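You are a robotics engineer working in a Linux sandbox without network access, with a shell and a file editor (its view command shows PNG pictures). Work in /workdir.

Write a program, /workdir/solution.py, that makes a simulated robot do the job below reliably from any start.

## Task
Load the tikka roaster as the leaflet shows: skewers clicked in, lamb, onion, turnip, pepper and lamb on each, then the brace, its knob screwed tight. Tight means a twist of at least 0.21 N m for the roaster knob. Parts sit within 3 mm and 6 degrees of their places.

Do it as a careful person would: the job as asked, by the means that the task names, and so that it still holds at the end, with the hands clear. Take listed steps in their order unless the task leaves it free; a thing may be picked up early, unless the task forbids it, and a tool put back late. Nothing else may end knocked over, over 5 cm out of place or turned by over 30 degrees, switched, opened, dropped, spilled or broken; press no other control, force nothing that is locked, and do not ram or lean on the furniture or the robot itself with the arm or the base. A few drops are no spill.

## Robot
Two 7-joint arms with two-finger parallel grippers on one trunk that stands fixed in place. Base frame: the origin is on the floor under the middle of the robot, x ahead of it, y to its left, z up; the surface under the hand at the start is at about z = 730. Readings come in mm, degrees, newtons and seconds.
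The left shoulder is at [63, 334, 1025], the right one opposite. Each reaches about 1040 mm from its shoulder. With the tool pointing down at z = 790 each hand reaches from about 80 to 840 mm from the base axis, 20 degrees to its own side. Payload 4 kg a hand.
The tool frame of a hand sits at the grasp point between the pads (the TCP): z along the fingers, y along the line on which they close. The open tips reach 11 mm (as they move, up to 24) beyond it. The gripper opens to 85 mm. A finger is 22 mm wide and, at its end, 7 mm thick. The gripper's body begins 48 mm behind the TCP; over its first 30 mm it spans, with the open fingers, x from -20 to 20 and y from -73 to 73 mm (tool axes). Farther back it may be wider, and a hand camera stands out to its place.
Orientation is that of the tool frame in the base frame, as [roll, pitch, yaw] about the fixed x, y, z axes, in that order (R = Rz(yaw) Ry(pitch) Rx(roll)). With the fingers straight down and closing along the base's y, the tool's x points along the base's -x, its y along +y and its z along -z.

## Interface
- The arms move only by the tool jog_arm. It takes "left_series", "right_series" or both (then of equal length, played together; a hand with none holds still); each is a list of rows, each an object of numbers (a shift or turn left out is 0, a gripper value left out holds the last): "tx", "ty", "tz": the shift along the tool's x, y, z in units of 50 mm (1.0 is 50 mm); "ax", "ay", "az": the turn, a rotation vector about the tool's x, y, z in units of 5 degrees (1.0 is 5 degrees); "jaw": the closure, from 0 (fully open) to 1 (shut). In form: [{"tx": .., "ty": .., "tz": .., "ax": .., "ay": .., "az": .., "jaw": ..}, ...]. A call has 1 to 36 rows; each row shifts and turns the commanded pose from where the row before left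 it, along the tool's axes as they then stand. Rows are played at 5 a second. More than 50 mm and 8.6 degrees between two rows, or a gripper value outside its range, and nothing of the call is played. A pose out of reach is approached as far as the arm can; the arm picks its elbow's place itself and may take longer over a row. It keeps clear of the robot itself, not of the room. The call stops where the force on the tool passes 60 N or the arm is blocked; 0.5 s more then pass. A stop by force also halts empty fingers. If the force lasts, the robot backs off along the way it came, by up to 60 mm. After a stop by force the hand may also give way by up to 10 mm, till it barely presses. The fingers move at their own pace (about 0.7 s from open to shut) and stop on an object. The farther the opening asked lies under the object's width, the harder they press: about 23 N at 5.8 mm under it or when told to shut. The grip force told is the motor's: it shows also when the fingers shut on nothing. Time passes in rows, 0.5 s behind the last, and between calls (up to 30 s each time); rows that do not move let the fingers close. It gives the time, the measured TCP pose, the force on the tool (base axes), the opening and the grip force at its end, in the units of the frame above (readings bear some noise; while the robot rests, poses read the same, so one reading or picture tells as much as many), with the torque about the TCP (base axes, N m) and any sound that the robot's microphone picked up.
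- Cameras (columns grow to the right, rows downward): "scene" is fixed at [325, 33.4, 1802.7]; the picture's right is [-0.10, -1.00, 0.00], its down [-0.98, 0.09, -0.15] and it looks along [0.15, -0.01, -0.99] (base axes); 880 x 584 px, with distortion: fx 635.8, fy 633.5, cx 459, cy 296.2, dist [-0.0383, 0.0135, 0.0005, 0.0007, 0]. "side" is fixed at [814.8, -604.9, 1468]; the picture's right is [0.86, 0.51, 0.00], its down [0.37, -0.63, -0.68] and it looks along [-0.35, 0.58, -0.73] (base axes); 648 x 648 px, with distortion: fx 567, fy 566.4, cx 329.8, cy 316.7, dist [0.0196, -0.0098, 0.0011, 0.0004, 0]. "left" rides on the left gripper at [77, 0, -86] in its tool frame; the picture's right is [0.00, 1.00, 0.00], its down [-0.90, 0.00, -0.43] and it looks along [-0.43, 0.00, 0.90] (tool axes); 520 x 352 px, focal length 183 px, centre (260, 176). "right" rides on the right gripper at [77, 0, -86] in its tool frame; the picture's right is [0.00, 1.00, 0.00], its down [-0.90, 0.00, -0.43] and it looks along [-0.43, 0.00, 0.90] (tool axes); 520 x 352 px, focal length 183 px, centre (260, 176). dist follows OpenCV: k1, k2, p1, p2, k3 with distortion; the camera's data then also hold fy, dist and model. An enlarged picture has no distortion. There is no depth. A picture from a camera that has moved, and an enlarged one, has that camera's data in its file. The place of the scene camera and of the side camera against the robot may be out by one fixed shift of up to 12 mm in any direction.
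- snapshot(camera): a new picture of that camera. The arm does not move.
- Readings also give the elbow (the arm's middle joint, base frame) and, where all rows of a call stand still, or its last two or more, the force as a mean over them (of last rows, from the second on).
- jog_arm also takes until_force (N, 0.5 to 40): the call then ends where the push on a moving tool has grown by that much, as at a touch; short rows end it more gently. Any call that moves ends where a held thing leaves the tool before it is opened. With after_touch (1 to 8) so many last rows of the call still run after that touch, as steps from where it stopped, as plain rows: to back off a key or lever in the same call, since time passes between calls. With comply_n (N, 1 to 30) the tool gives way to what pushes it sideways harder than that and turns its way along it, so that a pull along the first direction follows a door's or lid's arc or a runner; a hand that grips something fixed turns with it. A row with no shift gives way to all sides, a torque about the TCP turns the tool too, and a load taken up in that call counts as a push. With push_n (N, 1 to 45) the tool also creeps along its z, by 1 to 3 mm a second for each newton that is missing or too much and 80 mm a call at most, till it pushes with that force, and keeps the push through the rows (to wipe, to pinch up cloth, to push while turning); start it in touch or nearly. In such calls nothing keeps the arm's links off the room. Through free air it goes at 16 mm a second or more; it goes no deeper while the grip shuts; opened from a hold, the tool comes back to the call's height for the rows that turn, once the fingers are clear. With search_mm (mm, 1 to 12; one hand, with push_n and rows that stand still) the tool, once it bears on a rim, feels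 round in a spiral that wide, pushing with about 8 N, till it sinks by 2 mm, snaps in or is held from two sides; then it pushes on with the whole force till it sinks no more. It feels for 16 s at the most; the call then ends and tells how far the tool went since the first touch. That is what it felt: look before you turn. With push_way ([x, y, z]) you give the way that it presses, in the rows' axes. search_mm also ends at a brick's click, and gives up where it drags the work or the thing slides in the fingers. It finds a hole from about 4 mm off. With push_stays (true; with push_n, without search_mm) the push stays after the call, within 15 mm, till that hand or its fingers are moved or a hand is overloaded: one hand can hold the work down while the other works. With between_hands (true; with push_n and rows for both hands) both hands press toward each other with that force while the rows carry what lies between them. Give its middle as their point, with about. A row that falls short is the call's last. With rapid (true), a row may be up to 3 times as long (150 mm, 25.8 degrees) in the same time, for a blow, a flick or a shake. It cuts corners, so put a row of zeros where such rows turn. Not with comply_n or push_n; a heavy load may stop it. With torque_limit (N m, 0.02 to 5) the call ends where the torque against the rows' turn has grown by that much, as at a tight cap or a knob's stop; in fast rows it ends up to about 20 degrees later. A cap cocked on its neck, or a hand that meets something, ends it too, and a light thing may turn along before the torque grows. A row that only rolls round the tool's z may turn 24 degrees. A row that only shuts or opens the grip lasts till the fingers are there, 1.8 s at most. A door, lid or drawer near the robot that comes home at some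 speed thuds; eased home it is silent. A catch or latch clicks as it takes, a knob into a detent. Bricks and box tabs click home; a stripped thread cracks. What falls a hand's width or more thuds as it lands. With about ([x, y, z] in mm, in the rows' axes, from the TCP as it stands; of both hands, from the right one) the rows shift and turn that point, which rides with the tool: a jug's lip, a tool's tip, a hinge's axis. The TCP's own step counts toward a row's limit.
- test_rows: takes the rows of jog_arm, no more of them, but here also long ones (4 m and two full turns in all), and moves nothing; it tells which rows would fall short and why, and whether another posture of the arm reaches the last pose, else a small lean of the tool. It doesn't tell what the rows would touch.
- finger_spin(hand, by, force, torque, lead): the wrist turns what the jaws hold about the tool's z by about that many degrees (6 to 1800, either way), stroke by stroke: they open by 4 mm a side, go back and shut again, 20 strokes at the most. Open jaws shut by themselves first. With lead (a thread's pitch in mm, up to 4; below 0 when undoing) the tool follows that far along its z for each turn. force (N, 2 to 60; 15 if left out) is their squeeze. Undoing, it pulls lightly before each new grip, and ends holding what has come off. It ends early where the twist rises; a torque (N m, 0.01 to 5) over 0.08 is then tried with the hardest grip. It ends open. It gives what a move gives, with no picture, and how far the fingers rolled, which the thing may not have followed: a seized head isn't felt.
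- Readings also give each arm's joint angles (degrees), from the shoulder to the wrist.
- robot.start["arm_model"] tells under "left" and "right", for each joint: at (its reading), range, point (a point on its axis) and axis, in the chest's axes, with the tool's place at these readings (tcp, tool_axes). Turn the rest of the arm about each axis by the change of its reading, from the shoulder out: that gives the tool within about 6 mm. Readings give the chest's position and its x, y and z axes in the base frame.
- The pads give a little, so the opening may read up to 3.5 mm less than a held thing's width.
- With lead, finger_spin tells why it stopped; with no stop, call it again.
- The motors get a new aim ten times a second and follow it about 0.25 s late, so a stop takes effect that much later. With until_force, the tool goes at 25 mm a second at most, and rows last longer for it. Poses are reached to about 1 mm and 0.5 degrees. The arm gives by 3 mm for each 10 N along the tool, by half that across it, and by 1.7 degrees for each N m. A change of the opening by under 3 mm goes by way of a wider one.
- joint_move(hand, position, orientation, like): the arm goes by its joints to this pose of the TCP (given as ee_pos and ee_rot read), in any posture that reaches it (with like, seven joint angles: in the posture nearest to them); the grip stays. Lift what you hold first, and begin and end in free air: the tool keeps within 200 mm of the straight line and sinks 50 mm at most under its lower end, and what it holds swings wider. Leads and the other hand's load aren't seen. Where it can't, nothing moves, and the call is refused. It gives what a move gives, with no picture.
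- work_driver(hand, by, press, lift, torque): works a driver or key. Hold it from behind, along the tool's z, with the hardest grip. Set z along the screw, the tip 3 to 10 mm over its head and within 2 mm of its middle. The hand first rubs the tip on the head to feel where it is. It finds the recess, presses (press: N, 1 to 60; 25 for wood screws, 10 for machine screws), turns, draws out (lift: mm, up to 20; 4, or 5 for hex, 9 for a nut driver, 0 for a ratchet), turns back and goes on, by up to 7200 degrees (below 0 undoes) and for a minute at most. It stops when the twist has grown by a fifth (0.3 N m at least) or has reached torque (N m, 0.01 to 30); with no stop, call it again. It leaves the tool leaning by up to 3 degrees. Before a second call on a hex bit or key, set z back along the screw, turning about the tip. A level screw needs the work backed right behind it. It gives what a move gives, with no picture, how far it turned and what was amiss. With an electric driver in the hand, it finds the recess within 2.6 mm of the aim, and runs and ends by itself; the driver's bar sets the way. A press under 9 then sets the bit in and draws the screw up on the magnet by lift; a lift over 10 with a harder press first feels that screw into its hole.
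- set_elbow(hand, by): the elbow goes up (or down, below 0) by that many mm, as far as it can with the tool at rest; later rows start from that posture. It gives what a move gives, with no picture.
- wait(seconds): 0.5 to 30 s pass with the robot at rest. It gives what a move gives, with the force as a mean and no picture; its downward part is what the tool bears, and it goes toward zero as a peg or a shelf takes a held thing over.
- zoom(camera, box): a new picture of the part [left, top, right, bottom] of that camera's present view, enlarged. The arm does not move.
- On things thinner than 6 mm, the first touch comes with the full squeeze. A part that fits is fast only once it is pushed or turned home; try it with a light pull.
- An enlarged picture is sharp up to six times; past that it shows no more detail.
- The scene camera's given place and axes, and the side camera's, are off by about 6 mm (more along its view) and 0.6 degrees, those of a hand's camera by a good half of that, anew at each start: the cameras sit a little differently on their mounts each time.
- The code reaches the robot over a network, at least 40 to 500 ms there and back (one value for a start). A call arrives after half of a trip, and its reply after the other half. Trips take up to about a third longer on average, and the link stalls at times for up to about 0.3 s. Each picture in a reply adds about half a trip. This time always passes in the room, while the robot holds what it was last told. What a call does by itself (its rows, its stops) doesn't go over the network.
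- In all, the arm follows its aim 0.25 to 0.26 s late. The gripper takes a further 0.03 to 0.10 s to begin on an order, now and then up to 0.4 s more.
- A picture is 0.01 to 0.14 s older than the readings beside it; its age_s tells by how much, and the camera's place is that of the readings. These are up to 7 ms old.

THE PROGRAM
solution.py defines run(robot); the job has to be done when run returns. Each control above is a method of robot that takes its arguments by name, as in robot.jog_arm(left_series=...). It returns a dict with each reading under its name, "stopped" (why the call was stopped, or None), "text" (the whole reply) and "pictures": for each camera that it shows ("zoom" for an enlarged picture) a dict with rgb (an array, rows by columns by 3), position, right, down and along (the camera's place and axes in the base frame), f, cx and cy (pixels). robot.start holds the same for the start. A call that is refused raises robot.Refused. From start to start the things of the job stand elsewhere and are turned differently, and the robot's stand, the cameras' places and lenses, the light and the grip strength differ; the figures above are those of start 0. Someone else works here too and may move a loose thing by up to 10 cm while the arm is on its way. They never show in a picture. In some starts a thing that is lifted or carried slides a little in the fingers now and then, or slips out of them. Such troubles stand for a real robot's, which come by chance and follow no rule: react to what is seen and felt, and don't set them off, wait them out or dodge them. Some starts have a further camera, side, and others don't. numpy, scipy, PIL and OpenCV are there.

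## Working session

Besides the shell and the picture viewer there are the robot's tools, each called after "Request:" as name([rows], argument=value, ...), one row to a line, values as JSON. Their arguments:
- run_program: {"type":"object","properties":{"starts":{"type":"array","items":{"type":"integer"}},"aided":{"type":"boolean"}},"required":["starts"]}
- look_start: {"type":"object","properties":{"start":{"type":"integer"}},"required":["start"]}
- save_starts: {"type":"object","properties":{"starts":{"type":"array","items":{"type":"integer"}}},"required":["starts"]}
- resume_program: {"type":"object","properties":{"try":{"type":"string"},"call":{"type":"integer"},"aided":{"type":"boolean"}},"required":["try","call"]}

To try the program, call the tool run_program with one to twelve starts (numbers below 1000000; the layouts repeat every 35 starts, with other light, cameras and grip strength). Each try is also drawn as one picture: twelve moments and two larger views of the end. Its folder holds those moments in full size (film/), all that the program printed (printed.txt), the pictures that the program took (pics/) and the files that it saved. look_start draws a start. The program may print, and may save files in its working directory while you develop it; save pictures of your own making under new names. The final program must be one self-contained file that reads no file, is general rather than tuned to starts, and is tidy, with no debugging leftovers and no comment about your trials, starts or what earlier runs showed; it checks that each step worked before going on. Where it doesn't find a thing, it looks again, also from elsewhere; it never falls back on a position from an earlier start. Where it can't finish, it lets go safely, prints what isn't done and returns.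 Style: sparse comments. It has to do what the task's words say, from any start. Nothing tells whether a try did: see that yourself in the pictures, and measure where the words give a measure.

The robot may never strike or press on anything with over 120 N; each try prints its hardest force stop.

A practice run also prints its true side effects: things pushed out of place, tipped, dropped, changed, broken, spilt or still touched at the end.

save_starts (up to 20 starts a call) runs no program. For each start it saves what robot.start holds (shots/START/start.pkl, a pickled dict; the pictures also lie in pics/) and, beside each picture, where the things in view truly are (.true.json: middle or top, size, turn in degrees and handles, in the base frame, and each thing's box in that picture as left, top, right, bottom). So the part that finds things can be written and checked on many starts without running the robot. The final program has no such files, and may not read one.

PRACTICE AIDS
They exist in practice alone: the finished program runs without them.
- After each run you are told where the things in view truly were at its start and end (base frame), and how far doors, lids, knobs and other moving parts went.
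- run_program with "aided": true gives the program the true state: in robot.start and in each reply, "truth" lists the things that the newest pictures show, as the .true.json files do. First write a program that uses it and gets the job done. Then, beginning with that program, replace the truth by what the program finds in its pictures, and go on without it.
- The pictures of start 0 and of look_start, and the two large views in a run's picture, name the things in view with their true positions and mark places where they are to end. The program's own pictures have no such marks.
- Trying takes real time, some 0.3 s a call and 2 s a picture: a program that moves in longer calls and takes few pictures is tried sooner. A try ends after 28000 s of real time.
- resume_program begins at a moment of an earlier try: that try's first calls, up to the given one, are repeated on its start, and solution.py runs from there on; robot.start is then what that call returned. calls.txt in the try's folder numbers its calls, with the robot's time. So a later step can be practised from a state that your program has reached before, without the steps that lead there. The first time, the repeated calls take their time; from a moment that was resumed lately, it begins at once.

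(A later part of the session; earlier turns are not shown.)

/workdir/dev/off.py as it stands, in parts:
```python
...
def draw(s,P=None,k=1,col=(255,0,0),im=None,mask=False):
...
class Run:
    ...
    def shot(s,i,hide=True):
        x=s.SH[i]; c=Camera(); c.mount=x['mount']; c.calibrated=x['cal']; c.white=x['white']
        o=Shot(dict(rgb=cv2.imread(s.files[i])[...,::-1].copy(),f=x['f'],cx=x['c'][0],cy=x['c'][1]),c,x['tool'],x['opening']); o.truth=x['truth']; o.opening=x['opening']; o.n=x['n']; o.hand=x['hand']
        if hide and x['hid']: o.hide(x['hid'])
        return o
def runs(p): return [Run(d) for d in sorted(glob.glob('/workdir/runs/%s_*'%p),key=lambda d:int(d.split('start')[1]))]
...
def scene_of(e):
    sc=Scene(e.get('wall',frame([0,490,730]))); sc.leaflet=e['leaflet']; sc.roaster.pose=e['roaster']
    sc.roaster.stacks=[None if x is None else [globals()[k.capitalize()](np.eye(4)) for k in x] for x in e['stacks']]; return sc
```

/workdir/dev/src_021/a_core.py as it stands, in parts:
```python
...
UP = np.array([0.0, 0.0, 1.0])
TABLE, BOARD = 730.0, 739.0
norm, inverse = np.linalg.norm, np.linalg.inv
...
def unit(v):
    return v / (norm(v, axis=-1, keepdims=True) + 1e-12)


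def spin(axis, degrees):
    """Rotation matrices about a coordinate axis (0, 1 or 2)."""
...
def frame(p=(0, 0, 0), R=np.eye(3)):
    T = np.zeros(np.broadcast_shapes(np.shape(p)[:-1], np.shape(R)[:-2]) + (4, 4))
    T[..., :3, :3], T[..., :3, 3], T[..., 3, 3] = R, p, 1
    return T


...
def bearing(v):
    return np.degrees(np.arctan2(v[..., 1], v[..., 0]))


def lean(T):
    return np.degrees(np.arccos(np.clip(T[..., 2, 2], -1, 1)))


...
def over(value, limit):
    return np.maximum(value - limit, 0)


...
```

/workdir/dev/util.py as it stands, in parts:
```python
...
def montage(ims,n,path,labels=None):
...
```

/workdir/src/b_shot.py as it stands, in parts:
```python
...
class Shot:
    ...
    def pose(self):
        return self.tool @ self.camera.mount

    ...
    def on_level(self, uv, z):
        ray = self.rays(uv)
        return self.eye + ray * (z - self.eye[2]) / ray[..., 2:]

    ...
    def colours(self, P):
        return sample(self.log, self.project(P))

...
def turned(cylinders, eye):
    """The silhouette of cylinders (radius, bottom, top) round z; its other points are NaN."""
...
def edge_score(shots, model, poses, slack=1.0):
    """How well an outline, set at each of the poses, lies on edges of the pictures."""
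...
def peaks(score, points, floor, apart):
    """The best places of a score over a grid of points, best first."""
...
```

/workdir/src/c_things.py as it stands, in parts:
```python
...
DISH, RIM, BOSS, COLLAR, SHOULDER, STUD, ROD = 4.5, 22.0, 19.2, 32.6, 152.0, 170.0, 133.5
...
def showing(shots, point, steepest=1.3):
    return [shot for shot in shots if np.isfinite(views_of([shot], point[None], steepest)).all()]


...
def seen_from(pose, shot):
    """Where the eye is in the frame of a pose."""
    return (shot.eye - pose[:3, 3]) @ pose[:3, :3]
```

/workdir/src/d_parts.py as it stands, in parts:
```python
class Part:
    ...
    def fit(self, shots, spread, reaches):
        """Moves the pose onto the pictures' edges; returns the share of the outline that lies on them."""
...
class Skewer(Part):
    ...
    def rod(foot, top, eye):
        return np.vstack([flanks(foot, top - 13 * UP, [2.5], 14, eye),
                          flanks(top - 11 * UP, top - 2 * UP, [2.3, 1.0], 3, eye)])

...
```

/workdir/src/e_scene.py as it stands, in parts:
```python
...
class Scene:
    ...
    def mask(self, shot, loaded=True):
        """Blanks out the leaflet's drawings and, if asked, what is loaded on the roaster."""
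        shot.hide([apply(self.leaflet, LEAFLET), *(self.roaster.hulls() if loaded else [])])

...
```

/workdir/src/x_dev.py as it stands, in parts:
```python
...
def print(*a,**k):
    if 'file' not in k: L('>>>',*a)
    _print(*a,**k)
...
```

```bash
cd /workdir/dev && cat rod.py; grep -hE "FORCED|LOOK|  found" ../runs/020_start{0,1,2,4}/log.txt | cut -c1-140 | head -30; ls ../runs | grep 020 | tr '\n' ' '
```

```text
from off import *
from itertools import combinations
def ridge(shot, points, along, half):
    side = unit(np.cross(along, points - shot.eye))[..., None, :]
    half = np.asarray(half, float)[..., None]
    offsets = half * [-1, -0.65, 0, 0.65, 1] + [-2, 0, 0, 0, 2]
    seen = shot.colours(points[..., None, :] + offsets[..., None] * side)
    left, inner, right = seen[..., :1, :], seen[..., 1:-1, :], seen[..., -1:, :]
    contrast = np.minimum(norm(inner - left, axis=-1), norm(inner - right, axis=-1)).mean(-1)
    tint = np.ptp(inner.mean(-2), axis=-1)
    return np.tanh(over(contrast, 0.4 * norm(left - right, axis=-1)[..., 0] + 0.02) / 0.15) * (1 - np.tanh(over(tint, 0.2) / 0.1))

def bars(shot):
    blue = np.clip(200 + 90 * np.nan_to_num(shot.log[..., 2]), 0, 255).astype(np.uint8)
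    ends = cv2.createLineSegmentDetector().detect(blue)[0].reshape(-1, 2, 2) + 0.5
    ends = shot.on_level(ends, TABLE + 30)
    ends = ends[norm(ends[:, 1] - ends[:, 0], axis=-1) > 14]
    along = unit(ends[:, 1] - ends[:, 0])
    ends = ends[:, None] + np.arange(-3, 3.1, 0.75)[:, None, None] * np.cross(along, UP)[:, None, None]
    score = np.nan_to_num(ridge(shot, np.linspace(ends[:, :, 0], ends[:, :, 1], 8, axis=2), along[:, None, None], 2.8)).mean(-1)
    best = np.argsort(-score.max(1))[:25]
    best = best[score[best].max(1) > 0.35]
    return ends[best, score[best].argmax(1)]

PROFILE = np.array([(z, 2.5, 1) for z in range(8, 122, 8)] + [(z, 1.5, 1) for z in (125, 128, 131)] + [(z, 1.5, -1) for z in (137, 140, 144)]
                   + [(z, 10, 1.5) for z in (-2, -5, -8, -11)] + [(z, 3, 0.7) for z in (-20, -26)]+ [(z, 3, -0.7) for z in (-35, -40)])
def likeness(shots, foot, along):
    z, half, weight = PROFILE.T
    points = foot[..., None, :] + z[:, None] * along[..., None, :]
    values = np.array([ridge(shot, points, along[..., None, :], half) for shot in shots])
    seen = np.isfinite(values).sum(0)
    return np.nansum(values, 0) / np.maximum(seen, 2) @ weight / weight[weight > 0].sum()

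def guesses(shots):
    found = []
    for (a, ends), (b, others) in combinations([(shot, bars(shot)) for shot in shots], 2):
        normals = unit(np.cross(others[:, 0] - b.eye, others[:, 1] - b.eye))
        rays = (ends - a.eye)[:, None]
        P = a.eye + rays * ((normals @ (b.eye - a.eye))[:, None] / (rays @ normals[..., None])[..., 0])[..., None]
        good = (np.abs(P[..., 2] - TABLE - 85) < 95).all(-1) & (norm(P.mean(-2) - others.mean(1), axis=-1) < 200)
        found.append(P[good])
    P = np.concatenate(found)
    middle, along = P.mean(1), unit(P[:, 1] - P[:, 0])
    return np.r_[middle, middle], np.r_[along, -along]

def search(shots):
    middle, along = guesses(shots)
    if not len(middle): return []
    on = np.nanmean([ridge(s, middle[:,None]+np.arange(-12,13,6)[:,None]*along[:,None], along[:,None], 2.5) for s in shots], (0,2))
    keep = np.argsort(-np.nan_to_num(on))[:120]; middle, along = middle[keep], along[keep]
    feet = middle[:, None] - np.arange(0, 130, 5)[:, None] * along[:, None]
    score = likeness(shots, feet, along[:, None])
    score[(feet[..., 2] < TABLE+2) | (feet[..., 2] + ROD * along[:, None, 2] < TABLE-8)|(feet[...,2]>TABLE+70)] = 0
    feet, score = feet[np.arange(len(feet)), score.argmax(1)], score.max(1)
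    out = []
    for at, value in peaks(score, np.c_[feet + 55 * along, along], 0.2, 15)[:6]:
        out.append(refine(shots, at[:3] - 55 * at[3:], at[3:])+(value,))
    return sorted(out,key=lambda o:-o[2])

def refine(shots, foot, along):
    random = np.random.default_rng(0)
    ends, spread = np.r_[foot, foot + ROD * along], 16 * np.eye(6)
    for _ in range(10):
        tries = random.multivariate_normal(ends, spread, 150)
        score = likeness(shots, tries[:, :3], unit(tries[:, 3:] - tries[:, :3]))
        best = tries[np.argsort(-score)[:15]]
        ends, spread = best.mean(0), (best - ends).T @ (best - ends) / 15
    return ends[:3], unit(ends[3:] - ends[:3]), score.max()
if __name__=='__main__':
    ims=[]; N=int(sys.argv[1]); M=int(sys.argv[2])
    for r in runs('020'):
        A=[e for e in r.EV if e['name']=='again' and e['kind']=='Skewer']
        for e in A[N:M]:
            S=[r.shot(i,hide=False) for i in e['shots']]; sc=scene_of(e)
            for s in S: sc.mask(s)
            t=time.time(); F=search(S); t=time.time()-t
            s=S[2]; im=draw(s,None,.75); D=[]
            for o,d,v,v0 in F:
                if v<0.35 or any(norm(o+55*d-x)<20 for x in D): continue
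                D.append(o+55*d)
                draw(s,o+np.outer([-7,60,ROD],d),.75,im=im); u=s.project(o); cv2.putText(im,'%.2f'%v,tuple(np.int32(np.nan_to_num(u)*.75+[8,0])),0,.45,(255,0,0))
            print(r.name,e['shots'][0],'%.1fs'%t,*['| %s %.1f %.2f'%(o.round(1),np.degrees(np.arccos(d[2])),v) for o,d,v,v0 in F[:3] if v>.35])
            cv2.putText(im,'%s %d'%(r.name,e['shots'][0]),(2,14),0,.5,(255,255,0)); ims.append(im)
    montage(ims,4,'/workdir/v/a.png')
 120.7   66 FORCED DROP skewer [513.5  81.6 934.2]
 123.2   68 LOOK skewer [513.5  81.6 934.2]
 148.5   81   found FallenSkewer[507   3 754]0.3 Skewer[ 728 -166  762]0.0 Skewer[ 725 -216  762]0.0 pic 24 85s
 220.8  104 FORCED DROP skewer [628.7  70.5 964.6]
 224.1  106 LOOK skewer [ 628.6   70.4 1019.6]
 250.3  119   found FallenSkewer[558 122 750]0.2 FallenSkewer[544 -47 735]0.9 Skewer[ 728 -166  762]0.0 Skewer[ 725 -216  762]0.0 pic 32 85s
 322.8  156 LOOK skewer [557.2 121.1 756.2]
 342.8  168   found FallenSkewer[560 120 751]0.7 FallenSkewer[544 -47 735]0.9 Skewer[ 728 -166  762]0.0 Skewer[ 725 -216  762]0.0 pic 52 88s
 168.5   78 LOOK skewer [540.1  31.6 965. ]
 193.6   91   found Skewer[ 722 -118  762]0.0 Skewer[714 -69 762]0.0 FallenSkewer[485 202 754]0.6 pic 29 103s
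 264.2  112 FORCED DROP skewer [402.2  24.9 965.2]
 267.4  114 LOOK skewer [ 402.3   25.  1020.2]
 306.9  130   found Skewer[ 722 -118  762]0.0 Skewer[714 -69 762]0.0 pic 37 91s
 792.3  337 LOOK skewer [ 416.9 -100.5  739.1]
 833.1  353   found FallenSkewer[507 -49 739]0.9 pic 122 121s
 880.4  374 LOOK skewer [566.3 108.8 730. ]
 941.4  388   found pic 138 101s
 142.6   67 LOOK skewer [ 682.3 -198.8  966.3]
 169.7   80   found Skewer[ 734 -118  762]0.0 Skewer[734 -68 762]0.0 FallenSkewer[ 594 -102  746]0.7 FallenSkewer[ 693 -278  753]0.9 pic 24 
 211.0   93 FORCED DROP skewer [ 694.  -155.5  965.6]
 214.0   95 LOOK skewer [ 694.  -155.5  965.6]
 240.9  108   found Skewer[734 -68 762]0.0 FallenSkewer[ 594 -103  744]0.7 FallenSkewer[ 693 -278  753]0.9 pic 32 91s
 652.8  284 LOOK skewer [570.2 130.6 730. ]
 715.9  298   found pic 114 126s
 823.9  342 LOOK skewer [570.2 130.6 730. ]
 886.4  356   found pic 142 85s
 976.6  385 LOOK skewer [753.5 100.5 773.2]
1000.8  397   found pic 161 32s
1042.7  418 LOOK skewer [570.2 130.6 730. ]
    L('LOOK',kind.kind,point); t=time.time(); n=len(SH); f(s,kind,point); F=[p for p in s.scene.parts if isinstance(p,kind)]
020_start0 020_start1 020_start10 020_start11 020_start12 020_start13 020_start2 020_start3 020_start4 020_start5 020_start6 020_start8 
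```

```bash
cd /workdir/dev && export OMP_NUM_THREADS=1 OPENBLAS_NUM_THREADS=1 && python rod.py 0 2
```

```text
0 24 2.3s | [512.6  58.9 751.6] 89.9 0.86 | [534.4 -49.  731.9] 89.9 0.64 | [571.  -49.1 732.4] 90.2 0.63
0 32 2.2s | [604.9  88.1 737.3] 82.0 0.97 | [523.9 145.6 756.8] 98.4 0.85 | [600.2 -49.1 733.4] 90.2 0.59
1 29 2.1s | [513.9 155.8 747.3] 75.1 0.75 | [534.6 -49.4 734. ] 90.2 0.68 | [458.1 238.7 780. ] 106.8 0.65
1 37 2.1s | [391.1   2.9 738.8] 92.3 0.68 | [327.3 -85.4 731.3] 86.3 0.64 | [324.5 -86.5 726. ] 88.8 0.63
2 24 1.6s | [ 634.9 -139.1  750.3] 96.7 0.84 | [669.4 -87.2 737.3] 97.0 0.44 | [ 670.  -130.   740.3] 92.4 0.44
2 32 1.6s | [ 634.6 -139.2  751.2] 95.0 0.84 | [560.4 -71.1 741.9] 84.6 0.60 | [ 703.  -159.6  755.9] 4.5 0.53
3 24 1.7s | [541.9  27.2 744.7] 86.4 0.82 | [557.8  27.7 741.5] 83.3 0.77 | [455.2  25.  754.6] 97.1 0.68
3 32 1.8s | [510.4  54.2 749. ] 89.2 1.00 | [572.8 139.4 748.8] 90.6 0.95 | [573.3 139.3 755.9] 94.8 0.92
4 24 1.7s | [ 656.7 -253.   748. ] 93.0 0.90 | [ 675.4 -249.2  739.8] 92.4 0.61 | [ 680.1 -109.9  738.2] 90.5 0.58
4 32 2.2s | [434.8  55.  738.2] 91.9 0.72 | [334.5  18.1 723.8] 84.8 0.66 | [647.6 -85.  732.4] 89.8 0.59
5 24 1.6s | [455.8 -49.3 759. ] 0.9 0.74 | [498.9  30.1 746.7] 22.7 0.54 | [640.6 -48.  736.5] 91.5 0.53
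5 32 2.0s | [527.3 146.1 752.5] 91.2 0.96 | [527.3 146.2 752.4] 91.4 0.96 | [534.7 -48.3 735.3] 90.7 0.85
6 24 1.9s | [542.3 -38.  734.5] 90.3 0.92 | [541.1 -38.4 735.4] 90.6 0.91 | [574.2  24.7 751. ] 88.2 0.90
6 32 1.9s | [609.8 -65.  748.6] 95.1 0.93 | [541.9 -37.9 735.3] 89.7 0.79 | [606.4 -39.8 735.7] 89.8 0.74
8 24 2.0s | [529.5  33.  748.9] 87.0 0.87 | [651.4 -63.2 734.1] 89.8 0.72 | [587.2  13.4 746.5] 93.2 0.71
8 33 2.0s | [588.1  70.4 747.4] 86.6 0.85 | [589.7  82.4 742.4] 81.0 0.83 | [593.2 165.2 751. ] 91.6 0.79
10 24 1.6s | [ 683.2 -124.3  736. ] 89.1 0.66 | [ 681.6 -183.2  735.6] 90.3 0.61 | [727.1 -32.2 765.5] 3.2 0.58
10 44 1.4s | [524.1 130.7 766.8] 0.3 0.86 | [545.2 -44.9 733.5] 90.4 0.63 | [713.9 -52.7 729.4] 87.0 0.45
11 24 1.6s | [561.1  92.9 748.2] 95.5 1.00 | [641.2 -49.4 732.9] 89.1 0.79 | [514.4 -48.5 734.1] 91.4 0.72
11 48 1.8s | [560.3 107.3 747. ] 94.0 1.00 | [641.5 -49.5 732.8] 90.3 0.89 | [637.5 -50.1 731.9] 89.1 0.88
12 24 1.7s | [ 715.8 -170.9  762.6] 2.0 0.78 | [ 671.1 -189.   736.5] 89.9 0.60 | [533.7 -48.5 737.5] 90.7 0.56
12 60 1.6s | [611.9  41.4 764.7] 0.9 0.83 | [598.8 -49.4 733.8] 89.9 0.82 | [533.8 -49.6 733.1] 89.2 0.80
13 24 1.6s | [ 495.5 -123.8  746.9] 100.7 0.75 | [ 417.  -151.3  732.1] 79.5 0.71 | [503.5  39.  716.1] 21.3 0.63
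13 32 1.3s | [ 495.8 -123.8  749.1] 101.3 0.78 | [505.4  85.3 764.6] 103.3 0.76 | [ 415.8 -151.1  735.1] 79.1 0.71
```

View /workdir/v/a.png

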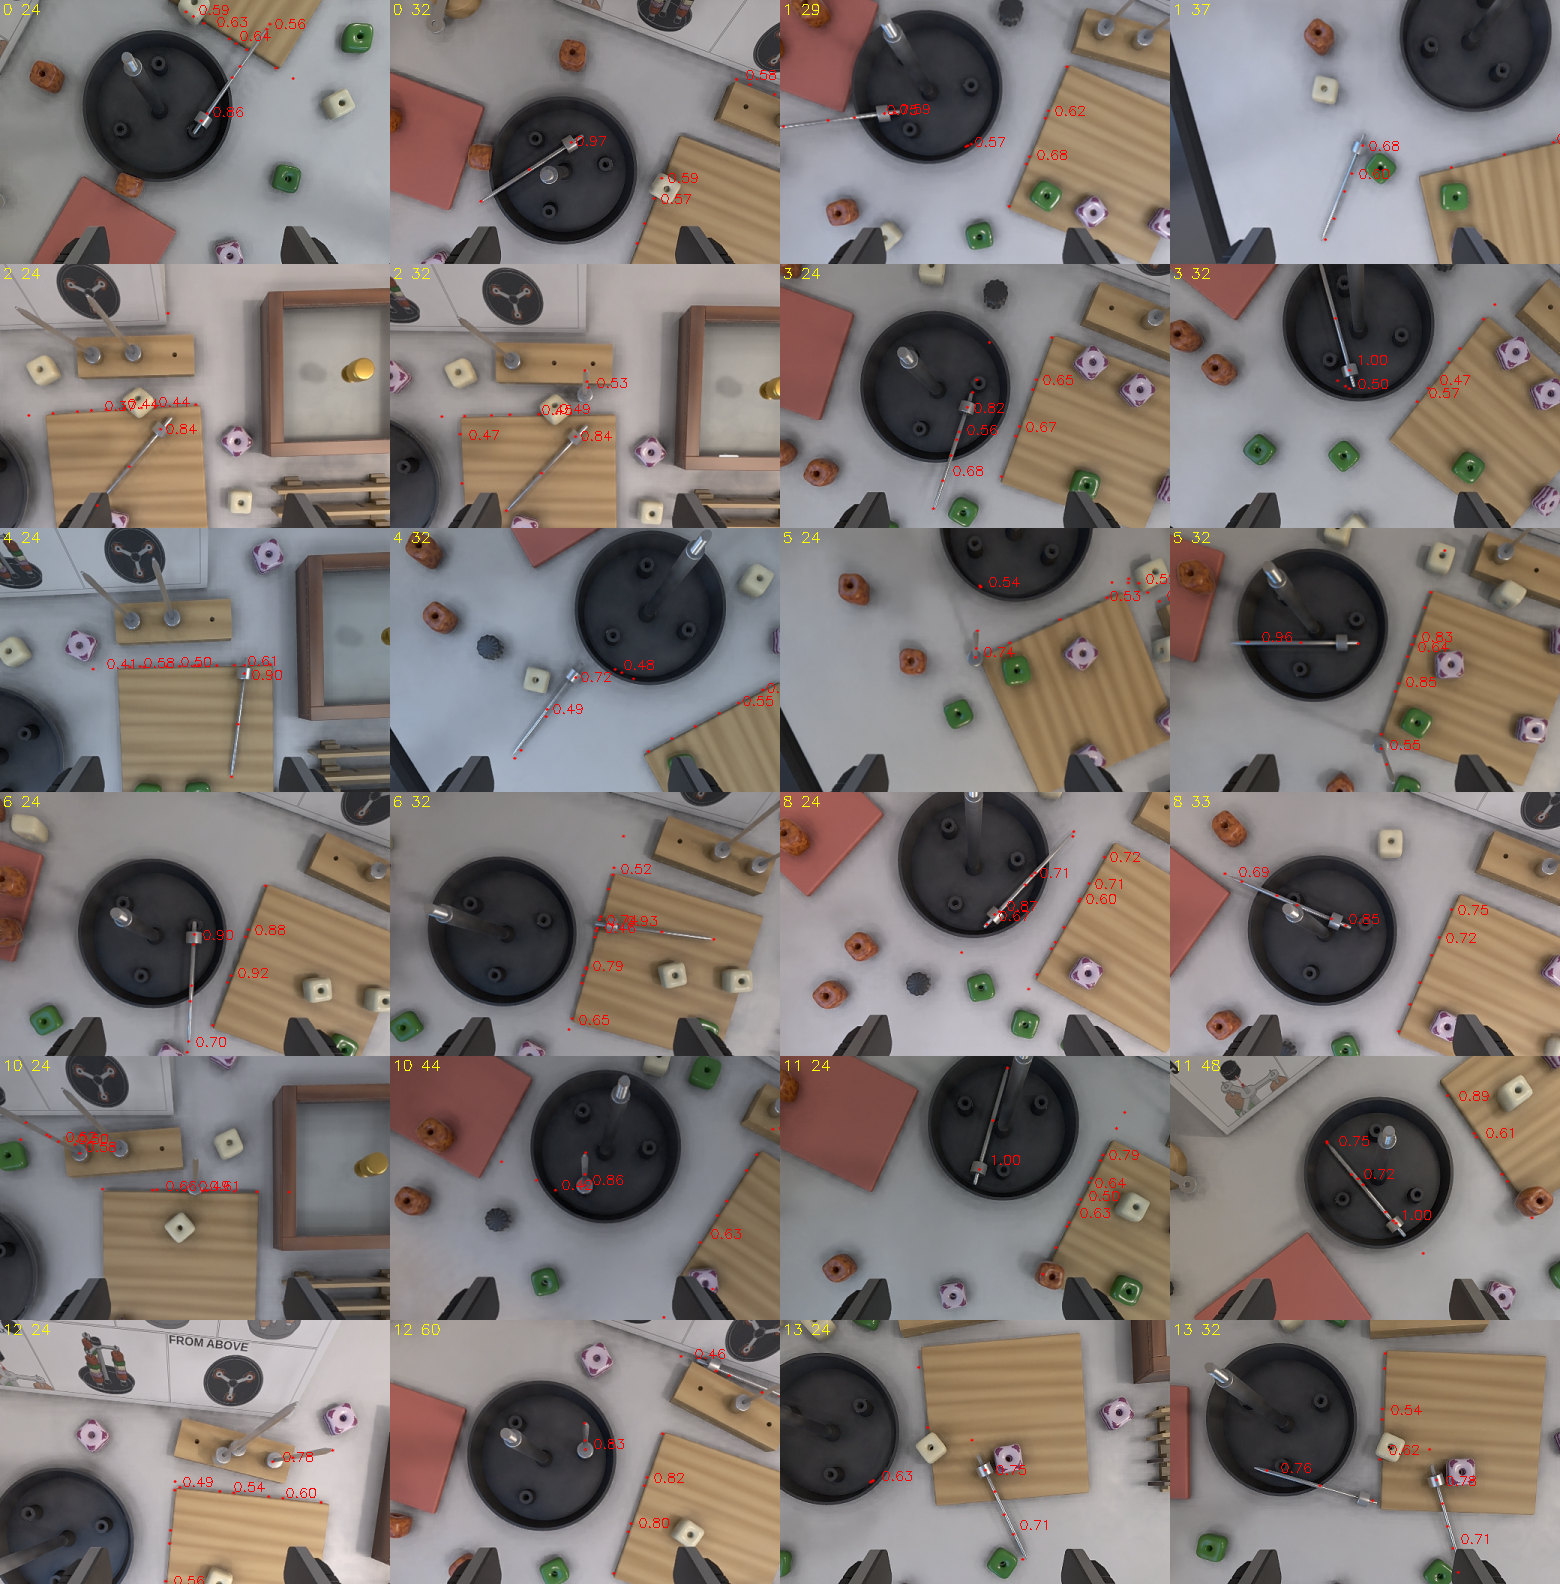

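```bash
cd /workdir && awk '$1>=427 && $1<490' runs/022_start17/log.txt | cut -c1-330 | grep -v "locate" | head -30; grep -c REFUSED runs/02[0-2]_*/log.txt | grep -v ":0"
```

```text
 427.2  233    jog_arm heard: thud | None [693.9 181.1 975.8] F [ 0.2 -0.1 -0.1]
 427.2  233 >>> Trying again: the knob left the fingers.
 428.5  234 LOOK knob [693.5 181.6 958.6]
 436.4  239   swing l [571.4 282.1 965. ] h-13 t35 dq 47 off 4 dt 4.6
 440.0  242   swing l [618.6 221.7 965. ] h-28 t22 dq 26 off 2 dt 3.6
 446.1  245   swing l [629.6 247.8 965. ] h32 t5 dq 72 off 1 dt 6.1
 446.1  246   found Knob[678 171 746]0.3 pic 72 15s
 446.1  246 CHOOSE Knob [678.2 170.6 745.8] doubt 0.26 lean 90 left 1
 446.1  246   picking knob cost 8.49 l [677.5 177.2 763.8] h40 t-35 open 49 held [ 7.   0.  17.9] skew 0 RELAY 0.6s
 446.1  246 REFUSED joint_move it found no way there; nothing moved {'position': array([729., 134., 984.]), 'like': array([  1.,  74.,   0.,   0., -39., 113., -60.])} [ 30.9  40.8  41.7  70.3 -24.5  73.6 -23.4]
 446.1  246   route [0.1, 0.1] end 36.9 [ 31.  41.  42.  70. -24.  74. -23.] [  1.  74.   0.   0. -39. 113. -60.] 0.3s
 451.9  248   swing l [ 560.  220. 1100.] h-0 t0 dq 42 off 0 dt 5.8
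 451.9  248 REFUSED joint_move it found no way there; nothing moved {'position': array([729., 134., 984.]), 'like': array([  1.,  74.,   0.,   0., -39., 113., -60.])} [ 12.6  27.9   0.5  59.6  -0.2  92.3 -12. ]
 453.8  249 REFUSED joint_move it found no way there; nothing moved {'position': array([729., 134., 984.]), 'like': array([  1.,  74.,   0.,   0., -39., 113., -60.])} [ 22.2  22.   -1.2  56.3   0.6 101.5 -23. ]
 453.8  249   route [0.0, 0.1] end 36.9 [ 22.  22.  -1.  56.   1. 102. -23.] [  1.  74.   0.   0. -39. 113. -60.] 0.2s
 456.7  251   swing l [ 560.  220. 1100.] h-0 t0 dq 11 off 0 dt 2.9
 456.7  251 REFUSED joint_move it found no way there; nothing moved {'position': array([729., 134., 984.]), 'like': array([  1.,  74.,   0.,   0., -39., 113., -60.])} [ 12.5  28.    0.4  59.7  -0.1  92.3 -12. ]
 458.6  252 REFUSED joint_move it found no way there; nothing moved {'position': array([729., 134., 984.]), 'like': array([  1.,  74.,   0.,   0., -39., 113., -60.])} [ 22.2  22.   -1.2  56.3   0.6 101.6 -23.1]
 458.6  252   route [0.0, 0.1] end 36.9 [ 22.  22.  -1.  56.   1. 102. -23.] [  1.  74.   0.   0. -39. 113. -60.] 0.3s
 461.5  254   swing l [ 560.  220. 1100.] h-0 t0 dq 11 off 0 dt 2.9
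 461.5  254 REFUSED joint_move it found no way there; nothing moved {'position': array([729., 134., 984.]), 'like': array([  1.,  74.,   0.,   0., -39., 113., -60.])} [ 12.5  27.9   0.4  59.7  -0.1  92.3 -12. ]
 466.5  256    jog_arm left hand out of reach, approached as far as the arm can: row 8 (row 8: joint 4, 6 at its end (1 is at the shoulder); short by 29.0 mm and 6.0 degrees) | None [ 679.1  136.6 1022.2] F [1.1 0.2 0.5]
 467.5  257    jog_arm left hand out of reach, approached as far as the arm can: row 1 (row 1: joint 4, 6 at its end (1 is at the shoulder); short by 12.0 mm and 2.0 degrees) | None [ 679.1  136.6 1022.3] F [ 0.3  0.9 -0.1]
 467.5  257 >>> Trying again: the left hand didn't get where it was sent.
 467.5  257 CHOOSE Knob [678.2 170.6 745.8] doubt 0.51 lean 90 left 1
 467.5  257   picking knob cost 9.53 r [681.4 155.5 766.8] h-143 t-25 open 40 held [ 1.7 -0.  26. ] skew -0  0.8s
 474.7  259   swing l [ 350.  320. 1010.] h0 t0 dq 110 off 6 dt 7.2
 482.8  261   swing r [655.7  51.7 986.8] h-143 t-25 dq 124 off 2 dt 8.1
 484.5  265   picking knob cost 8.83 r [681.7 155.6 766.8] h-143 t-25 open 40 held [ 1.7  0.  25.7] skew -0  0.8s
 489.6  268   picking knob cost 8.54 r [681.7 155.7 766.8] h-143 t-25 open 40 held [ 1.7  0.  25.4] skew 0  1.2s
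runs/020_start4/log.txt:3
runs/020_start5/log.txt:21
runs/022_start17/log.txt:6
```

```bash
cd /workdir && grep -h -B2 REFUSED runs/020_start5/log.txt | cut -c1-250 | head -8; grep -h -B2 REFUSED runs/020_start4/log.txt | cut -c1-250 | head -5; awk '$1>=286 && $1<330' runs/022_start3/log.txt | grep -vE "swing|route" | cut -c1-170; awk '$1>=311 && $1<350' runs/022_start17/log.txt | grep -vE "swing|route" | cut -c1-170;  awk '$1>=280 && $1<355' runs/022_start4/log.txt | grep -vE "swing|route|roaster q" | cut -c1-170
```

```text
 301.7  158 FINDROASTER False [570.4  80.3] 60 pic 53
 303.4  160 FINDROASTER False [570.4  80.3] 60 pic 54
 305.3  161 REFUSED joint_move it found no way there; nothing moved {'position': array([ 612.,  -77., 1060.]), 'like': array([-13.,  67., -22.,  62., -71.,  99., 124.])} [  55.7   22.7   40.1  115.3 -121.    54.   130.1]
 305.3  161   route [0.3, 0.1] end 0.0 [  56.   23.   40.  115. -121.   54.  130.] [-17.  69. -32.  62. -63.  94. 122.] 1.4s
 312.9  163   swing r [ 420. -220. 1100.] h135 t25 dq 103 off 0 dt 7.6
 312.9  163 REFUSED joint_move it found no way there; nothing moved {'position': array([ 612.,  -77., 1060.]), 'like': array([-17.,  69., -32.,  62., -63.,  94., 122.])} [  1.8  19.7  -0.2  77.8 -18.4  99.9 132.6]
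 314.8  164 REFUSED joint_move it found no way there; nothing moved {'position': array([ 612.,  -77., 1060.]), 'like': array([-17.,  69., -32.,  62., -63.,  94., 122.])} [  8.3  32.4  -1.9  44.8 -21.7 116.1 117.5]
 314.8  164   route [0.1, 0.1] end 0.0 [  8.  32.  -2.  45. -22. 116. 118.] [-17.  69. -32.  62. -63.  94. 122.] 1.1s
 889.0  490 FINDROASTER False [565.1  81.8] -53 pic 164
 890.5  492 FINDROASTER False [565.1  81.8] -53 pic 165
 892.0  493 REFUSED joint_move it found no way there; nothing moved {'position': array([ 500.,    0., 1010.]), 'like': array([ -15.,   57.,  -50.,  141., -153.,   74., -142.])} [-49.4  53.3 -46.2 101.4 -48.6  78.4 132.3]
--
 944.2  523 FINDROASTER False [565.1  81.8] -53 pic 179
 286.8  173   found FallenBrace[701 316 746]0.4 pic 51 31s
 286.8  173 CHOOSE FallenBrace [700.9 315.9 745.8] doubt 0.37 lean 18 left 2
 286.8  173   picking brace cost 1.25 l [671.9 318.5 761.6] h-5 t-6 open 26 held [30.7  0.  12.5] skew 0  0.1s
 301.1  179   locate brace True [701.6 315.3 748.8] d [ 0.7 -0.7  2.9] lean 20 [0.85, 0.68, 0.94, 0.37]  pic 57
 301.1  179   picking brace cost 1.50 l [671.4 318.1 765.5] h-5 t4 open 26 held [29.1  0.  18.8] skew 0  0.1s
 305.7  182   locate brace True [700.  315.7 743.5] d [-1.6  0.5 -5.3] lean 11 [0.64, 0.62, 0.78, 0.37]  pic 58
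 305.7  182   picking brace cost 0.98 l [669.1 318.6 755.5] h-5 t1 open 26 held [30.7  0.  12.8] skew 0  0.1s
 311.8  185    jog_arm | stopped in row 4 (left hand): touch [669.2 318.4 779.6] F [-0.3 -0.2  1.6]
 311.8  185 >>> Trying again: a finger met something beside the brace.
 314.2  186 CHOOSE FallenBrace [700.  315.7 743.5] doubt 0.62 lean 11 left 2
 314.2  186   picking brace cost 3.59 l [669.1 318.6 755.5] h-5 t1 open 26 held [30.7  0.  12.8] skew 0  0.1s
 318.4  192   locate brace True [702.9 315.  748.2] d [ 2.9 -0.7  4.7] lean 18 [0.82, 0.65, 0.94, 0.37]  pic 61
 318.4  192   picking brace cost 4.05 l [673.8 317.6 763.8] h-5 t-6 open 26 held [30.7 -0.  12.5] skew 0  0.2s
 323.2  195   locate brace True [701.5 315.  744. ] d [-1.5  0.  -4.1] lean 9 [0.6, 0.49, 0.72, 0.37]  pic 62
 323.2  195   picking brace cost 4.77 l [672.2 317.  757.4] h-5 t-9 open 26 held [31.   0.   8.8] skew 0  0.1s
 328.7  198    jog_arm | stopped in row 4 (left hand): touch [672.  315.3 778.6] F [0.2 0.  0.7]
 328.7  198 >>> Trying again: a finger met something beside the brace.
 311.3  173   found FallenBrace[494 182 747]0.5 pic 51 51s
 311.3  173 CHOOSE FallenBrace [494.2 182.2 746.8] doubt 0.47 lean 15 left 2
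 311.3  173   picking brace cost 1.32 l [460.2 187.7 759.4] h-4 t12 open 26 held [31.   0.  19.6] skew 0  0.1s
 331.0  179   locate brace True [493.9 182.2 746.8] d [-0.3  0.  -0. ] lean 14 [0.73, 0.62, 0.71, 0.47]  pic 57
 331.0  179   picking brace cost 0.99 l [460.1 187.2 759.1] h-4 t11 open 26 held [31.  -0.  18.9] skew 0  0.1s
 335.7  182   locate brace True [494.1 182.4 747.5] d [0.2 0.2 0.6] lean 12 [0.67, 0.58, 0.71, 0.47]  pic 58
 335.7  182   picking brace cost 1.30 l [461.1 187.3 758.8] h-5 t9 open 26 held [31.  -0.  16.8] skew 0  0.1s
 342.6  185    jog_arm | stopped in row 7 (left hand): touch [461.3 187.5 765.1] F [ 0.7  0.1 -0.4]
 343.7  186   at grip off [0.5 0.2 6.4]
 345.3  187   grasp brace w 0.0 F 24.8 force [-0.2  0.2  0.1]
 346.8  188 >>> Trying again: the fingers missed the brace.
 349.5  189 CHOOSE FallenBrace [494.1 182.6 749. ] doubt 0.72 lean 12 left 2
 349.5  189   picking brace cost 1.81 l [512.  212.3 760.3] h-128 t14 open 26 held [30.7 -0.  19.7] skew 0  0.1s
 280.8  169   found FallenBrace[695 343 751]0.2 pic 51 46s
 280.8  169 CHOOSE FallenBrace [695.4 342.8 751.4] doubt 0.22 lean 15 left 2
 280.8  169   picking brace cost 1.14 l [662.3 337.2 757.3] h9 t15 open 26 held [31.  -0.  14.2] skew 0  0.3s
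 295.5  174   locate brace True [695.6 342.9 752.3] d [0.2 0.2 0.9] lean 15 [0.8, 0.74, 0.87, 0.22]  pic 57
 295.5  174   picking brace cost 0.91 l [662.7 337.5 757.1] h9 t15 open 26 held [31.   0.  13.3] skew 0  0.1s
 300.2  177   locate brace True [695.5 342.9 752.7] d [-0.1 -0.   0.4] lean 13 [0.8, 0.7, 0.8, 0.22]  pic 58
 300.2  177   picking brace cost 1.26 l [663.1 337.5 757. ] h9 t13 open 26 held [31.   0.  11.8] skew 0  0.1s
 307.2  180    jog_arm | stopped in row 7 (left hand): touch [662.2 337.4 755.9] F [-0.9 -0.5  0.6]
 308.2  181   at grip off [-0.8 -0.1 -1.1]
 309.6  182   grasp brace w 11.9 F 23.5 force [0.7 0.7 0.9]
 317.5  184   glide 1 dq 33 off 15 miss 2.2 [515.4  78.5 972.4] h4 t0
 318.5  186   follow brace SLID d [-0.3 -0.1  0.6] turn [ 0.4  0.4 -0.2] [0.8]  pic 59
 320.5  189   follow brace SLID d [-0.3  0.   0.6] turn [ 0.5  0.4 -0.2] [0.71]  pic 61
 326.6  194    jog_arm | stopped in row 9 (left hand): touch [535.1  80.5 914.6] F [ 0.2  0.8 -0.4]
 326.6  194   enter brace False l [535.1  81.2 897.3] h4 t0 want 0 got 17.3 side [0.4 0.7] [-0.  -0.7] F [ 0.2  0.8 -0.4] sq 24
 326.6  194 >>> The brace didn't go in; looking again.
 330.4  197   glide 1 dq 15 off 15 miss 0.4 [514.8  80.1 973.2] h4 t-0
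 338.7  204    jog_arm | stopped in row 14 (left hand): touch [534.9  80.6 909. ] F [ 0.4  1.  -0.8]
 338.7  204   enter brace False l [534.9  80.9 896.9] h4 t-0 want 0 got 12.1 side [0.4 0.6] [-0.  -0.3] F [ 0.4  1.  -0.8] sq 23
 338.7  204 >>> The brace didn't go in; looking again.
 342.6  207   glide 1 dq 16 off 15 miss 0.6 [515.3  79.8 973.9] h4 t-1
 343.6  209   follow brace SLID d [-0.4 -0.   0.7] turn [ 0.5  0.4 -0.2] [0.78]  pic 65
 345.7  212   follow brace SLID d [-0.3  0.1  0.7] turn [ 0.6  0.4 -0.2] [0.76]  pic 67
 354.4  217    jog_arm | stopped in row 23 (left hand): touch [534.4  81.8 898.7] F [-0.6 -0.1  0.5]
 354.4  217   enter brace True l [535.   81.3 897.4] h4 t0 want 0 got 1.3 side [-0.1  0.5] [-0.6  0.5] F [-0.6 -0.1  0.5] sq 24
```

```bash
cd /workdir/dev && export OMP_NUM_THREADS=1 OPENBLAS_NUM_THREADS=1 && cat > rod2.py <<'EOF'
from off import *
from itertools import combinations
def ridge(shot, points, along, half):
    """How much the picture looks like a grey bar of this half width at each point, 0 to 1."""
    side = unit(np.cross(along, points - shot.eye))[..., None, :]
    offsets = np.multiply.outer(half, [-1, -0.65, 0, 0.65, 1]) + [-2, 0, 0, 0, 2]
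    seen = shot.colours(points[..., None, :] + offsets[..., None] * side)
    left, inner, right = seen[..., :1, :], seen[..., 1:-1, :], seen[..., -1:, :]
    contrast = np.minimum(norm(inner - left, axis=-1), norm(inner - right, axis=-1)).mean(-1)
    contrast = over(contrast, 0.4 * norm(left - right, axis=-1)[..., 0] + 0.02)
    return np.tanh(contrast / 0.15) * (1 - np.tanh(over(np.ptp(inner.mean(-2), axis=-1), 0.2) / 0.1))

def bars(shot):
    """The ends of thin grey bars in a picture, as if they lay on the counter."""
    blue = np.clip(200 + 90 * np.nan_to_num(shot.log[..., 2]), 0, 255).astype(np.uint8)
    ends = shot.on_level(cv2.createLineSegmentDetector().detect(blue)[0].reshape(-1, 2, 2) + 0.5, TABLE + 15)
    ends = ends[norm(ends[:, 1] - ends[:, 0], axis=-1) > 14]
    along = unit(ends[:, 1] - ends[:, 0])[:, None, None]
    ends = ends[:, None] + np.arange(-3, 3.1, 0.75)[:, None, None] * np.cross(along, UP)
    score = np.nan_to_num(ridge(shot, np.linspace(ends[:, :, 0], ends[:, :, 1], 8, axis=2), along, 2.8)).mean(-1)
    best = np.argsort(-score.max(1))[:min(25, np.sum(score.max(1) > 0.35))]
    return ends[best, score[best].argmax(1)]

def bars_in_space(shots):
    seen = [(shot.eye, bars(shot)) for shot in shots]
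    found = [ends for _, ends in seen]
    for (eye, ends), (other_eye, others) in combinations(seen, 2):
        normals, rays = unit(np.cross(others[:, 0] - other_eye, others[:, 1] - other_eye)), (ends - eye)[:, None]
        met = eye + rays * ((normals @ (other_eye - eye))[:, None, None] / (rays @ normals[..., None]))
        found.append(met[(np.abs(met[..., 2] - TABLE - 85) < 95).all(-1) & (norm(met.mean(2) - others.mean(1), axis=-1) < 200)])
    return np.concatenate(found)

def aimed(at, along):
    return frame(at, spin(2, bearing(along)) @ spin(1, np.degrees(np.arccos(along[..., 2]))))

class FS(Skewer):
    focus=55*UP; handle=45*UP
    profile = np.array([(z, 2.5, 1) for z in range(8, 122, 8)] + [(z, 1.5, 1) for z in (125, 128, 131)] + [(z, 1.5, -1) for z in (137, 140, 144)]
                   + [(z, 10, 1.5) for z in (-2, -5, -8, -11)] + [(z, 3, 0.7) for z in (-20, -26)]+ [(z, 3, -0.7) for z in (-35, -40)])
    foot=[[10,-13.4,0],[3,-28.4,-13.4]]
    def outline(self, eye):
        return np.vstack([self.rod(8 * UP, ROD * UP, eye), turned(self.foot, eye)])
    @classmethod
    def likeness(cls, shots, foot, along):
        z, half, weight = cls.profile.T
        values = np.array([ridge(shot, foot[..., None, :] + z[:, None] * along[..., None, :], along[..., None, :], half) for shot in shots])
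        score = np.nansum(values, 0) / np.maximum(np.isfinite(values).sum(0), 1.3) @ weight / weight[weight > 0].sum()
        height = foot[..., 2] - TABLE
        return score * ((height > 5) & (height < 70) & (height + ROD * along[..., 2] > -8))
    @classmethod
    def search(cls, scene, shots, centre, reach):
        ends = bars_in_space(shots)
        ends = ends[norm((ends.mean(1) - centre)[:, :2] / reach, np.inf, axis=1) < 1]
        middle, along = ends.mean(1)[:, None], unit(ends[:, 1] - ends[:, 0])[:, None]
        seen = np.nanmean([ridge(shot, middle + np.arange(-12, 13, 6)[:, None] * along, along, 2.5) for shot in shots], (0, 2))
        keep = np.argsort(-np.nan_to_num(seen))[:80]
        middle, along = np.r_[middle[keep], middle[keep]], np.r_[along[keep], -along[keep]]
        feet = middle - np.arange(0, 130, 4)[:, None] * along
        score = cls.likeness(shots, feet, along)
        feet = feet[np.arange(len(feet)), score.argmax(1)]
        found=[]
        for at, value in peaks(score.max(1), np.c_[feet, along[:,0]], 0.25, 15)[:6]:
            p=cls(aimed(at[:3], at[3:])); p.v0=value; p.polish(shots); found.append(p)
        return sorted(found,key=lambda p:p.doubt)
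    def polish(self, shots):
        random = np.random.default_rng(0)
        ends, spread = np.r_[self.at, self.at + ROD * self.pose[:3,2]], 16 * np.eye(6)
        for _ in range(8):
            tries = random.multivariate_normal(ends, spread, 150)
            score = self.likeness(shots, tries[:, :3], unit(tries[:, 3:] - tries[:, :3]))
            best = tries[np.argsort(-score)[:15]]
            ends, spread = best.mean(0), (best - ends).T @ (best - ends) / 15
        self.pose = aimed(ends[:3], unit(ends[3:] - ends[:3])); self.v1=score.max(); self.ce=self.pose
        self.q=self.fit(shots, [2,2,3,2,2,.01], [3,2,1.5,1])
        self.collar=np.mean([edge_score([s],(lambda m:m[np.isfinite(m[:,0])])(turned(self.foot,seen_from(self.pose,s))),self.pose,.5) for s in showing(shots,self.at,10)] or [0])
        self.v2=self.likeness(shots,self.at,self.pose[:3,2])
        self.doubt=1-self.v2*.4-self.q*.6
if __name__=='__main__':
    ims=[]; N=int(sys.argv[2]); M=int(sys.argv[3])
    for r in runs(sys.argv[1]):
        A=[e for e in r.EV if e['name']=='again' and e['kind']=='Skewer']
        for e in A[N:M]:
            S=[r.shot(i,hide=False) for i in e['shots']]; sc=scene_of(e)
            for s in S: sc.mask(s)
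            t=time.time(); F=FS.search(sc,S,e['point'],230); t=time.time()-t
            print(r.name,e['shots'][0],'%.1fs'%t,*['| %s %.0f v%.2f q%.2f c%.2f'%(p.at.round(),lean(p.pose),p.v2,p.q,p.collar) for p in F[:3]])
EOF
python rod2.py 020 0 2
```

```text
0 24 4.1s | [512.  68. 747.] 85 v0.74 q0.36 c0.60 | [505. -45. 748.] 87 v0.56 q0.37 c0.42 | [502. -77. 749.] 87 v0.54 q0.31 c0.13
0 32 3.0s | [602.  89. 745.] 84 v0.92 q0.62 c0.89 | [525. 146. 756.] 97 v0.81 q0.49 c0.44 | [524. 146. 754.] 95 v0.81 q0.45 c0.46
1 29 2.6s | [513. 156. 748.] 76 v0.71 q0.47 c0.92 | [537. -49. 736.] 90 v0.64 q0.29 c0.24 | [640. -49. 736.] 90 v0.63 q0.26 c0.25
1 37 3.0s | [391.   2. 739.] 92 v0.54 q0.30 c0.35 | [361. -39. 737.] 94 v0.55 q0.25 c0.27 | [641. -48. 739.] 91 v0.46 q0.30 c0.15
2 24 3.7s | [ 635. -139.  748.] 95 v0.82 q0.35 c0.67 | [559. -68. 739.] 86 v0.63 q0.27 c0.23 | [559. -67. 740.] 83 v0.62 q0.27 c0.23
2 32 2.6s | [ 633. -140.  757.] 97 v0.83 q0.27 c0.56 | [525.  10. 737.] 88 v0.47 q0.39 c0.12 | [558. -68. 741.] 85 v0.65 q0.25 c0.29
3 24 3.1s | [541.  27. 747.] 85 v0.75 q0.54 c0.86 | [560.  26. 748.] 87 v0.66 q0.28 c0.53 | [441.  24. 756.] 96 v0.59 q0.33 c0.18
3 32 2.7s | [510.  54. 747.] 86 v0.99 q0.69 c0.88 | [510.  54. 746.] 86 v0.98 q0.70 c0.88 | [572. 138. 753.] 93 v0.92 q0.52 c0.32
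4 24 3.0s | [ 657. -253.  749.] 93 v0.89 q0.40 c0.57 | [ 676. -249.  739.] 91 v0.57 q0.31 c0.38 | [ 553. -236.  743.] 86 v0.62 q0.24 c0.28
4 32 3.5s | [435.  54. 739.] 93 v0.65 q0.33 c0.51 | [332.  13. 736.] 90 v0.61 q0.23 c0.16 | [608. -83. 735.] 90 v0.00 q0.34 c0.30
5 24 6.2s | [454. -51. 757.] 0 v0.66 q0.69 c0.59 | [639. -48. 736.] 90 v0.51 q0.26 c0.20 | [685.  64. 742.] 52 v0.52 q0.24 c0.35
5 32 4.2s | [562.  46. 748.] 87 v0.89 q0.62 c0.88 | [562.  46. 747.] 87 v0.88 q0.60 c0.88 | [526. 146. 752.] 92 v0.93 q0.41 c0.40
6 24 3.3s | [572.  24. 753.] 88 v0.87 q0.51 c0.79 | [543. -39. 737.] 90 v0.83 q0.34 c0.29 | [605. -40. 736.] 90 v0.82 q0.31 c0.27
6 32 3.0s | [609. -63. 747.] 94 v0.84 q0.39 c0.64 | [605. -40. 737.] 90 v0.72 q0.36 c0.50 | [544. -39. 737.] 90 v0.74 q0.31 c0.28
8 24 3.7s | [529.  32. 747.] 84 v0.84 q0.69 c0.93 | [627.   1. 754.] 93 v0.61 q0.39 c0.19 | [612. -60. 737.] 90 v0.60 q0.36 c0.28
8 33 4.3s | [589.  85. 747.] 83 v0.79 q0.68 c0.91 | [596. 214. 762.] 96 v0.62 q0.41 c0.23 | [593. 164. 752.] 92 v0.74 q0.33 c0.41
10 24 3.4s | [727. -33. 763.] 2 v0.51 q0.68 c0.70 | [ 683. -124.  738.] 90 v0.66 q0.30 c0.23 | [ 681. -188.  738.] 90 v0.60 q0.31 c0.33
10 44 4.0s | [523. 130. 766.] 0 v0.84 q0.70 c0.95 | [544. -44. 736.] 91 v0.59 q0.25 c0.25 | [674. -48. 737.] 91 v0.45 q0.27 c0.17
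11 24 4.0s | [562.  94. 745.] 93 v1.00 q0.75 c0.88 | [665. 113. 738.] 86 v0.94 q0.43 c0.28 | [560.  94. 747.] 99 v0.75 q0.47 c0.77
11 48 4.1s | [560. 109. 745.] 93 v0.93 q0.72 c0.93 | [662. 115. 738.] 86 v0.89 q0.41 c0.32 | [695. 117. 737.] 87 v0.71 q0.42 c0.28
12 24 4.4s | [ 717. -171.  762.] 2 v0.74 q0.75 c0.78 | [ 671. -190.  737.] 90 v0.56 q0.28 c0.24 | [534. -48. 738.] 90 v0.50 q0.29 c0.20
12 60 3.9s | [610.  41. 763.] 0 v0.81 q0.79 c0.95 | [536. -49. 735.] 90 v0.76 q0.29 c0.26 | [598. -49. 736.] 91 v0.77 q0.26 c0.26
13 24 3.7s | [ 496. -123.  747.] 97 v0.61 q0.43 c0.76 | [ 425. -149.  738.] 82 v0.60 q0.26 c0.32 | [718. -52. 779.] 42 v0.62 q0.24 c0.22
13 32 3.7s | [ 496. -123.  748.] 101 v0.73 q0.36 c0.76 | [504.  84. 767.] 104 v0.73 q0.25 c0.27 | [533. -49. 737.] 90 v0.50 q0.30 c0.37
```

```bash
cd /workdir/dev && export OMP_NUM_THREADS=1 OPENBLAS_NUM_THREADS=1 && cat > s37.py <<'EOF'
from off import *
n=0; ims=[]
for r in runs('020')+[Run('022_10')]:
    L=[e for e in r.EV if e['name']=='locate' and e['kind']=='FallenSkewer' and len(e['shots'])==3]
    print(r.name,[(e['shots'],e['after'][:3,3].round().tolist(),e['res']) for e in L])
r=Run('022_10'); 
for nm,pics in (('020_0',[28,30,31]),('022_10',[80,81,82]),('020_4',[30,31,32])):
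    r=Run(nm)
    for i in pics:
        s=r.shot(i); im=draw(s,None,1); cv2.putText(im,'%s %d'%(nm,i),(2,14),0,.5,(255,255,0)); ims.append(im)
montage(ims,3,'/workdir/v/a.png')
EOF
python s37.py
```

```text
0 [([28, 30, 31], [512.0, 71.0, 752.0], np.True_), ([36, 38, 39], [594.0, 101.0, 760.0], np.False_), ([56, 58, 59], [591.0, 96.0, 752.0], np.True_), ([87, 89, 90], [291.0, 12.0, 746.0], np.True_), ([123, 125, 126], [321.0, 8.0, 749.0], np.True_), ([154, 156, 157], [302.0, 13.0, 739.0], np.True_)]
1 [([33, 35, 36], [506.0, 165.0, 753.0], np.True_), ([83, 85, 86], [640.0, 412.0, 764.0], np.True_), ([102, 104, 105], [390.0, -0.0, 741.0], np.True_)]
2 [([69, 71, 72], [632.0, -138.0, 752.0], np.True_)]
3 [([28, 30, 31], [535.0, 27.0, 748.0], np.True_), ([36, 38, 39], [510.0, 52.0, 746.0], np.True_), ([79, 81, 82], [394.0, -97.0, 754.0], np.False_), ([160, 162, 163], [376.0, -109.0, 742.0], np.True_)]
4 [([45, 47, 48], [659.0, -254.0, 746.0], np.True_), ([78, 80, 81], [487.0, -97.0, 746.0], np.True_), ([142, 144, 145], [426.0, -130.0, 741.0], np.True_)]
5 [([36, 38, 39], [564.0, 40.0, 745.0], np.True_), ([103, 105, 106], [324.0, 61.0, 740.0], np.True_)]
6 [([28, 30, 31], [568.0, 23.0, 754.0], np.True_), ([54, 56, 57], [609.0, -65.0, 752.0], np.True_), ([82, 84, 85], [609.0, -57.0, 744.0], np.True_)]
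8 [([28, 30, 31], [523.0, 35.0, 756.0], np.True_), ([37, 39, 40], [590.0, 86.0, 751.0], np.True_), ([72, 74, 75], [585.0, 82.0, 757.0], np.False_), ([145, 147, 148], [588.0, 93.0, 762.0], np.True_), ([170, 172, 173], [589.0, 85.0, 747.0], np.True_)]
10 []
11 [([28, 30, 31], [555.0, 92.0, 743.0], np.True_), ([32, 34, 35], [575.0, 121.0, 762.0], np.False_), ([52, 54, 55], [560.0, 109.0, 744.0], np.True_), ([99, 101, 102], [594.0, 135.0, 747.0], np.True_)]
12 [([138, 140, 141], [462.0, 250.0, 744.0], np.False_)]
13 [([45, 47, 48], [496.0, -121.0, 751.0], np.True_)]
10 [([78, 80, 81], [683.0, -134.0, 741.0], np.True_), ([113, 115, 116], [557.0, 152.0, 748.0], np.True_), ([129, 131, 132], [567.0, 161.0, 764.0], np.True_)]
```

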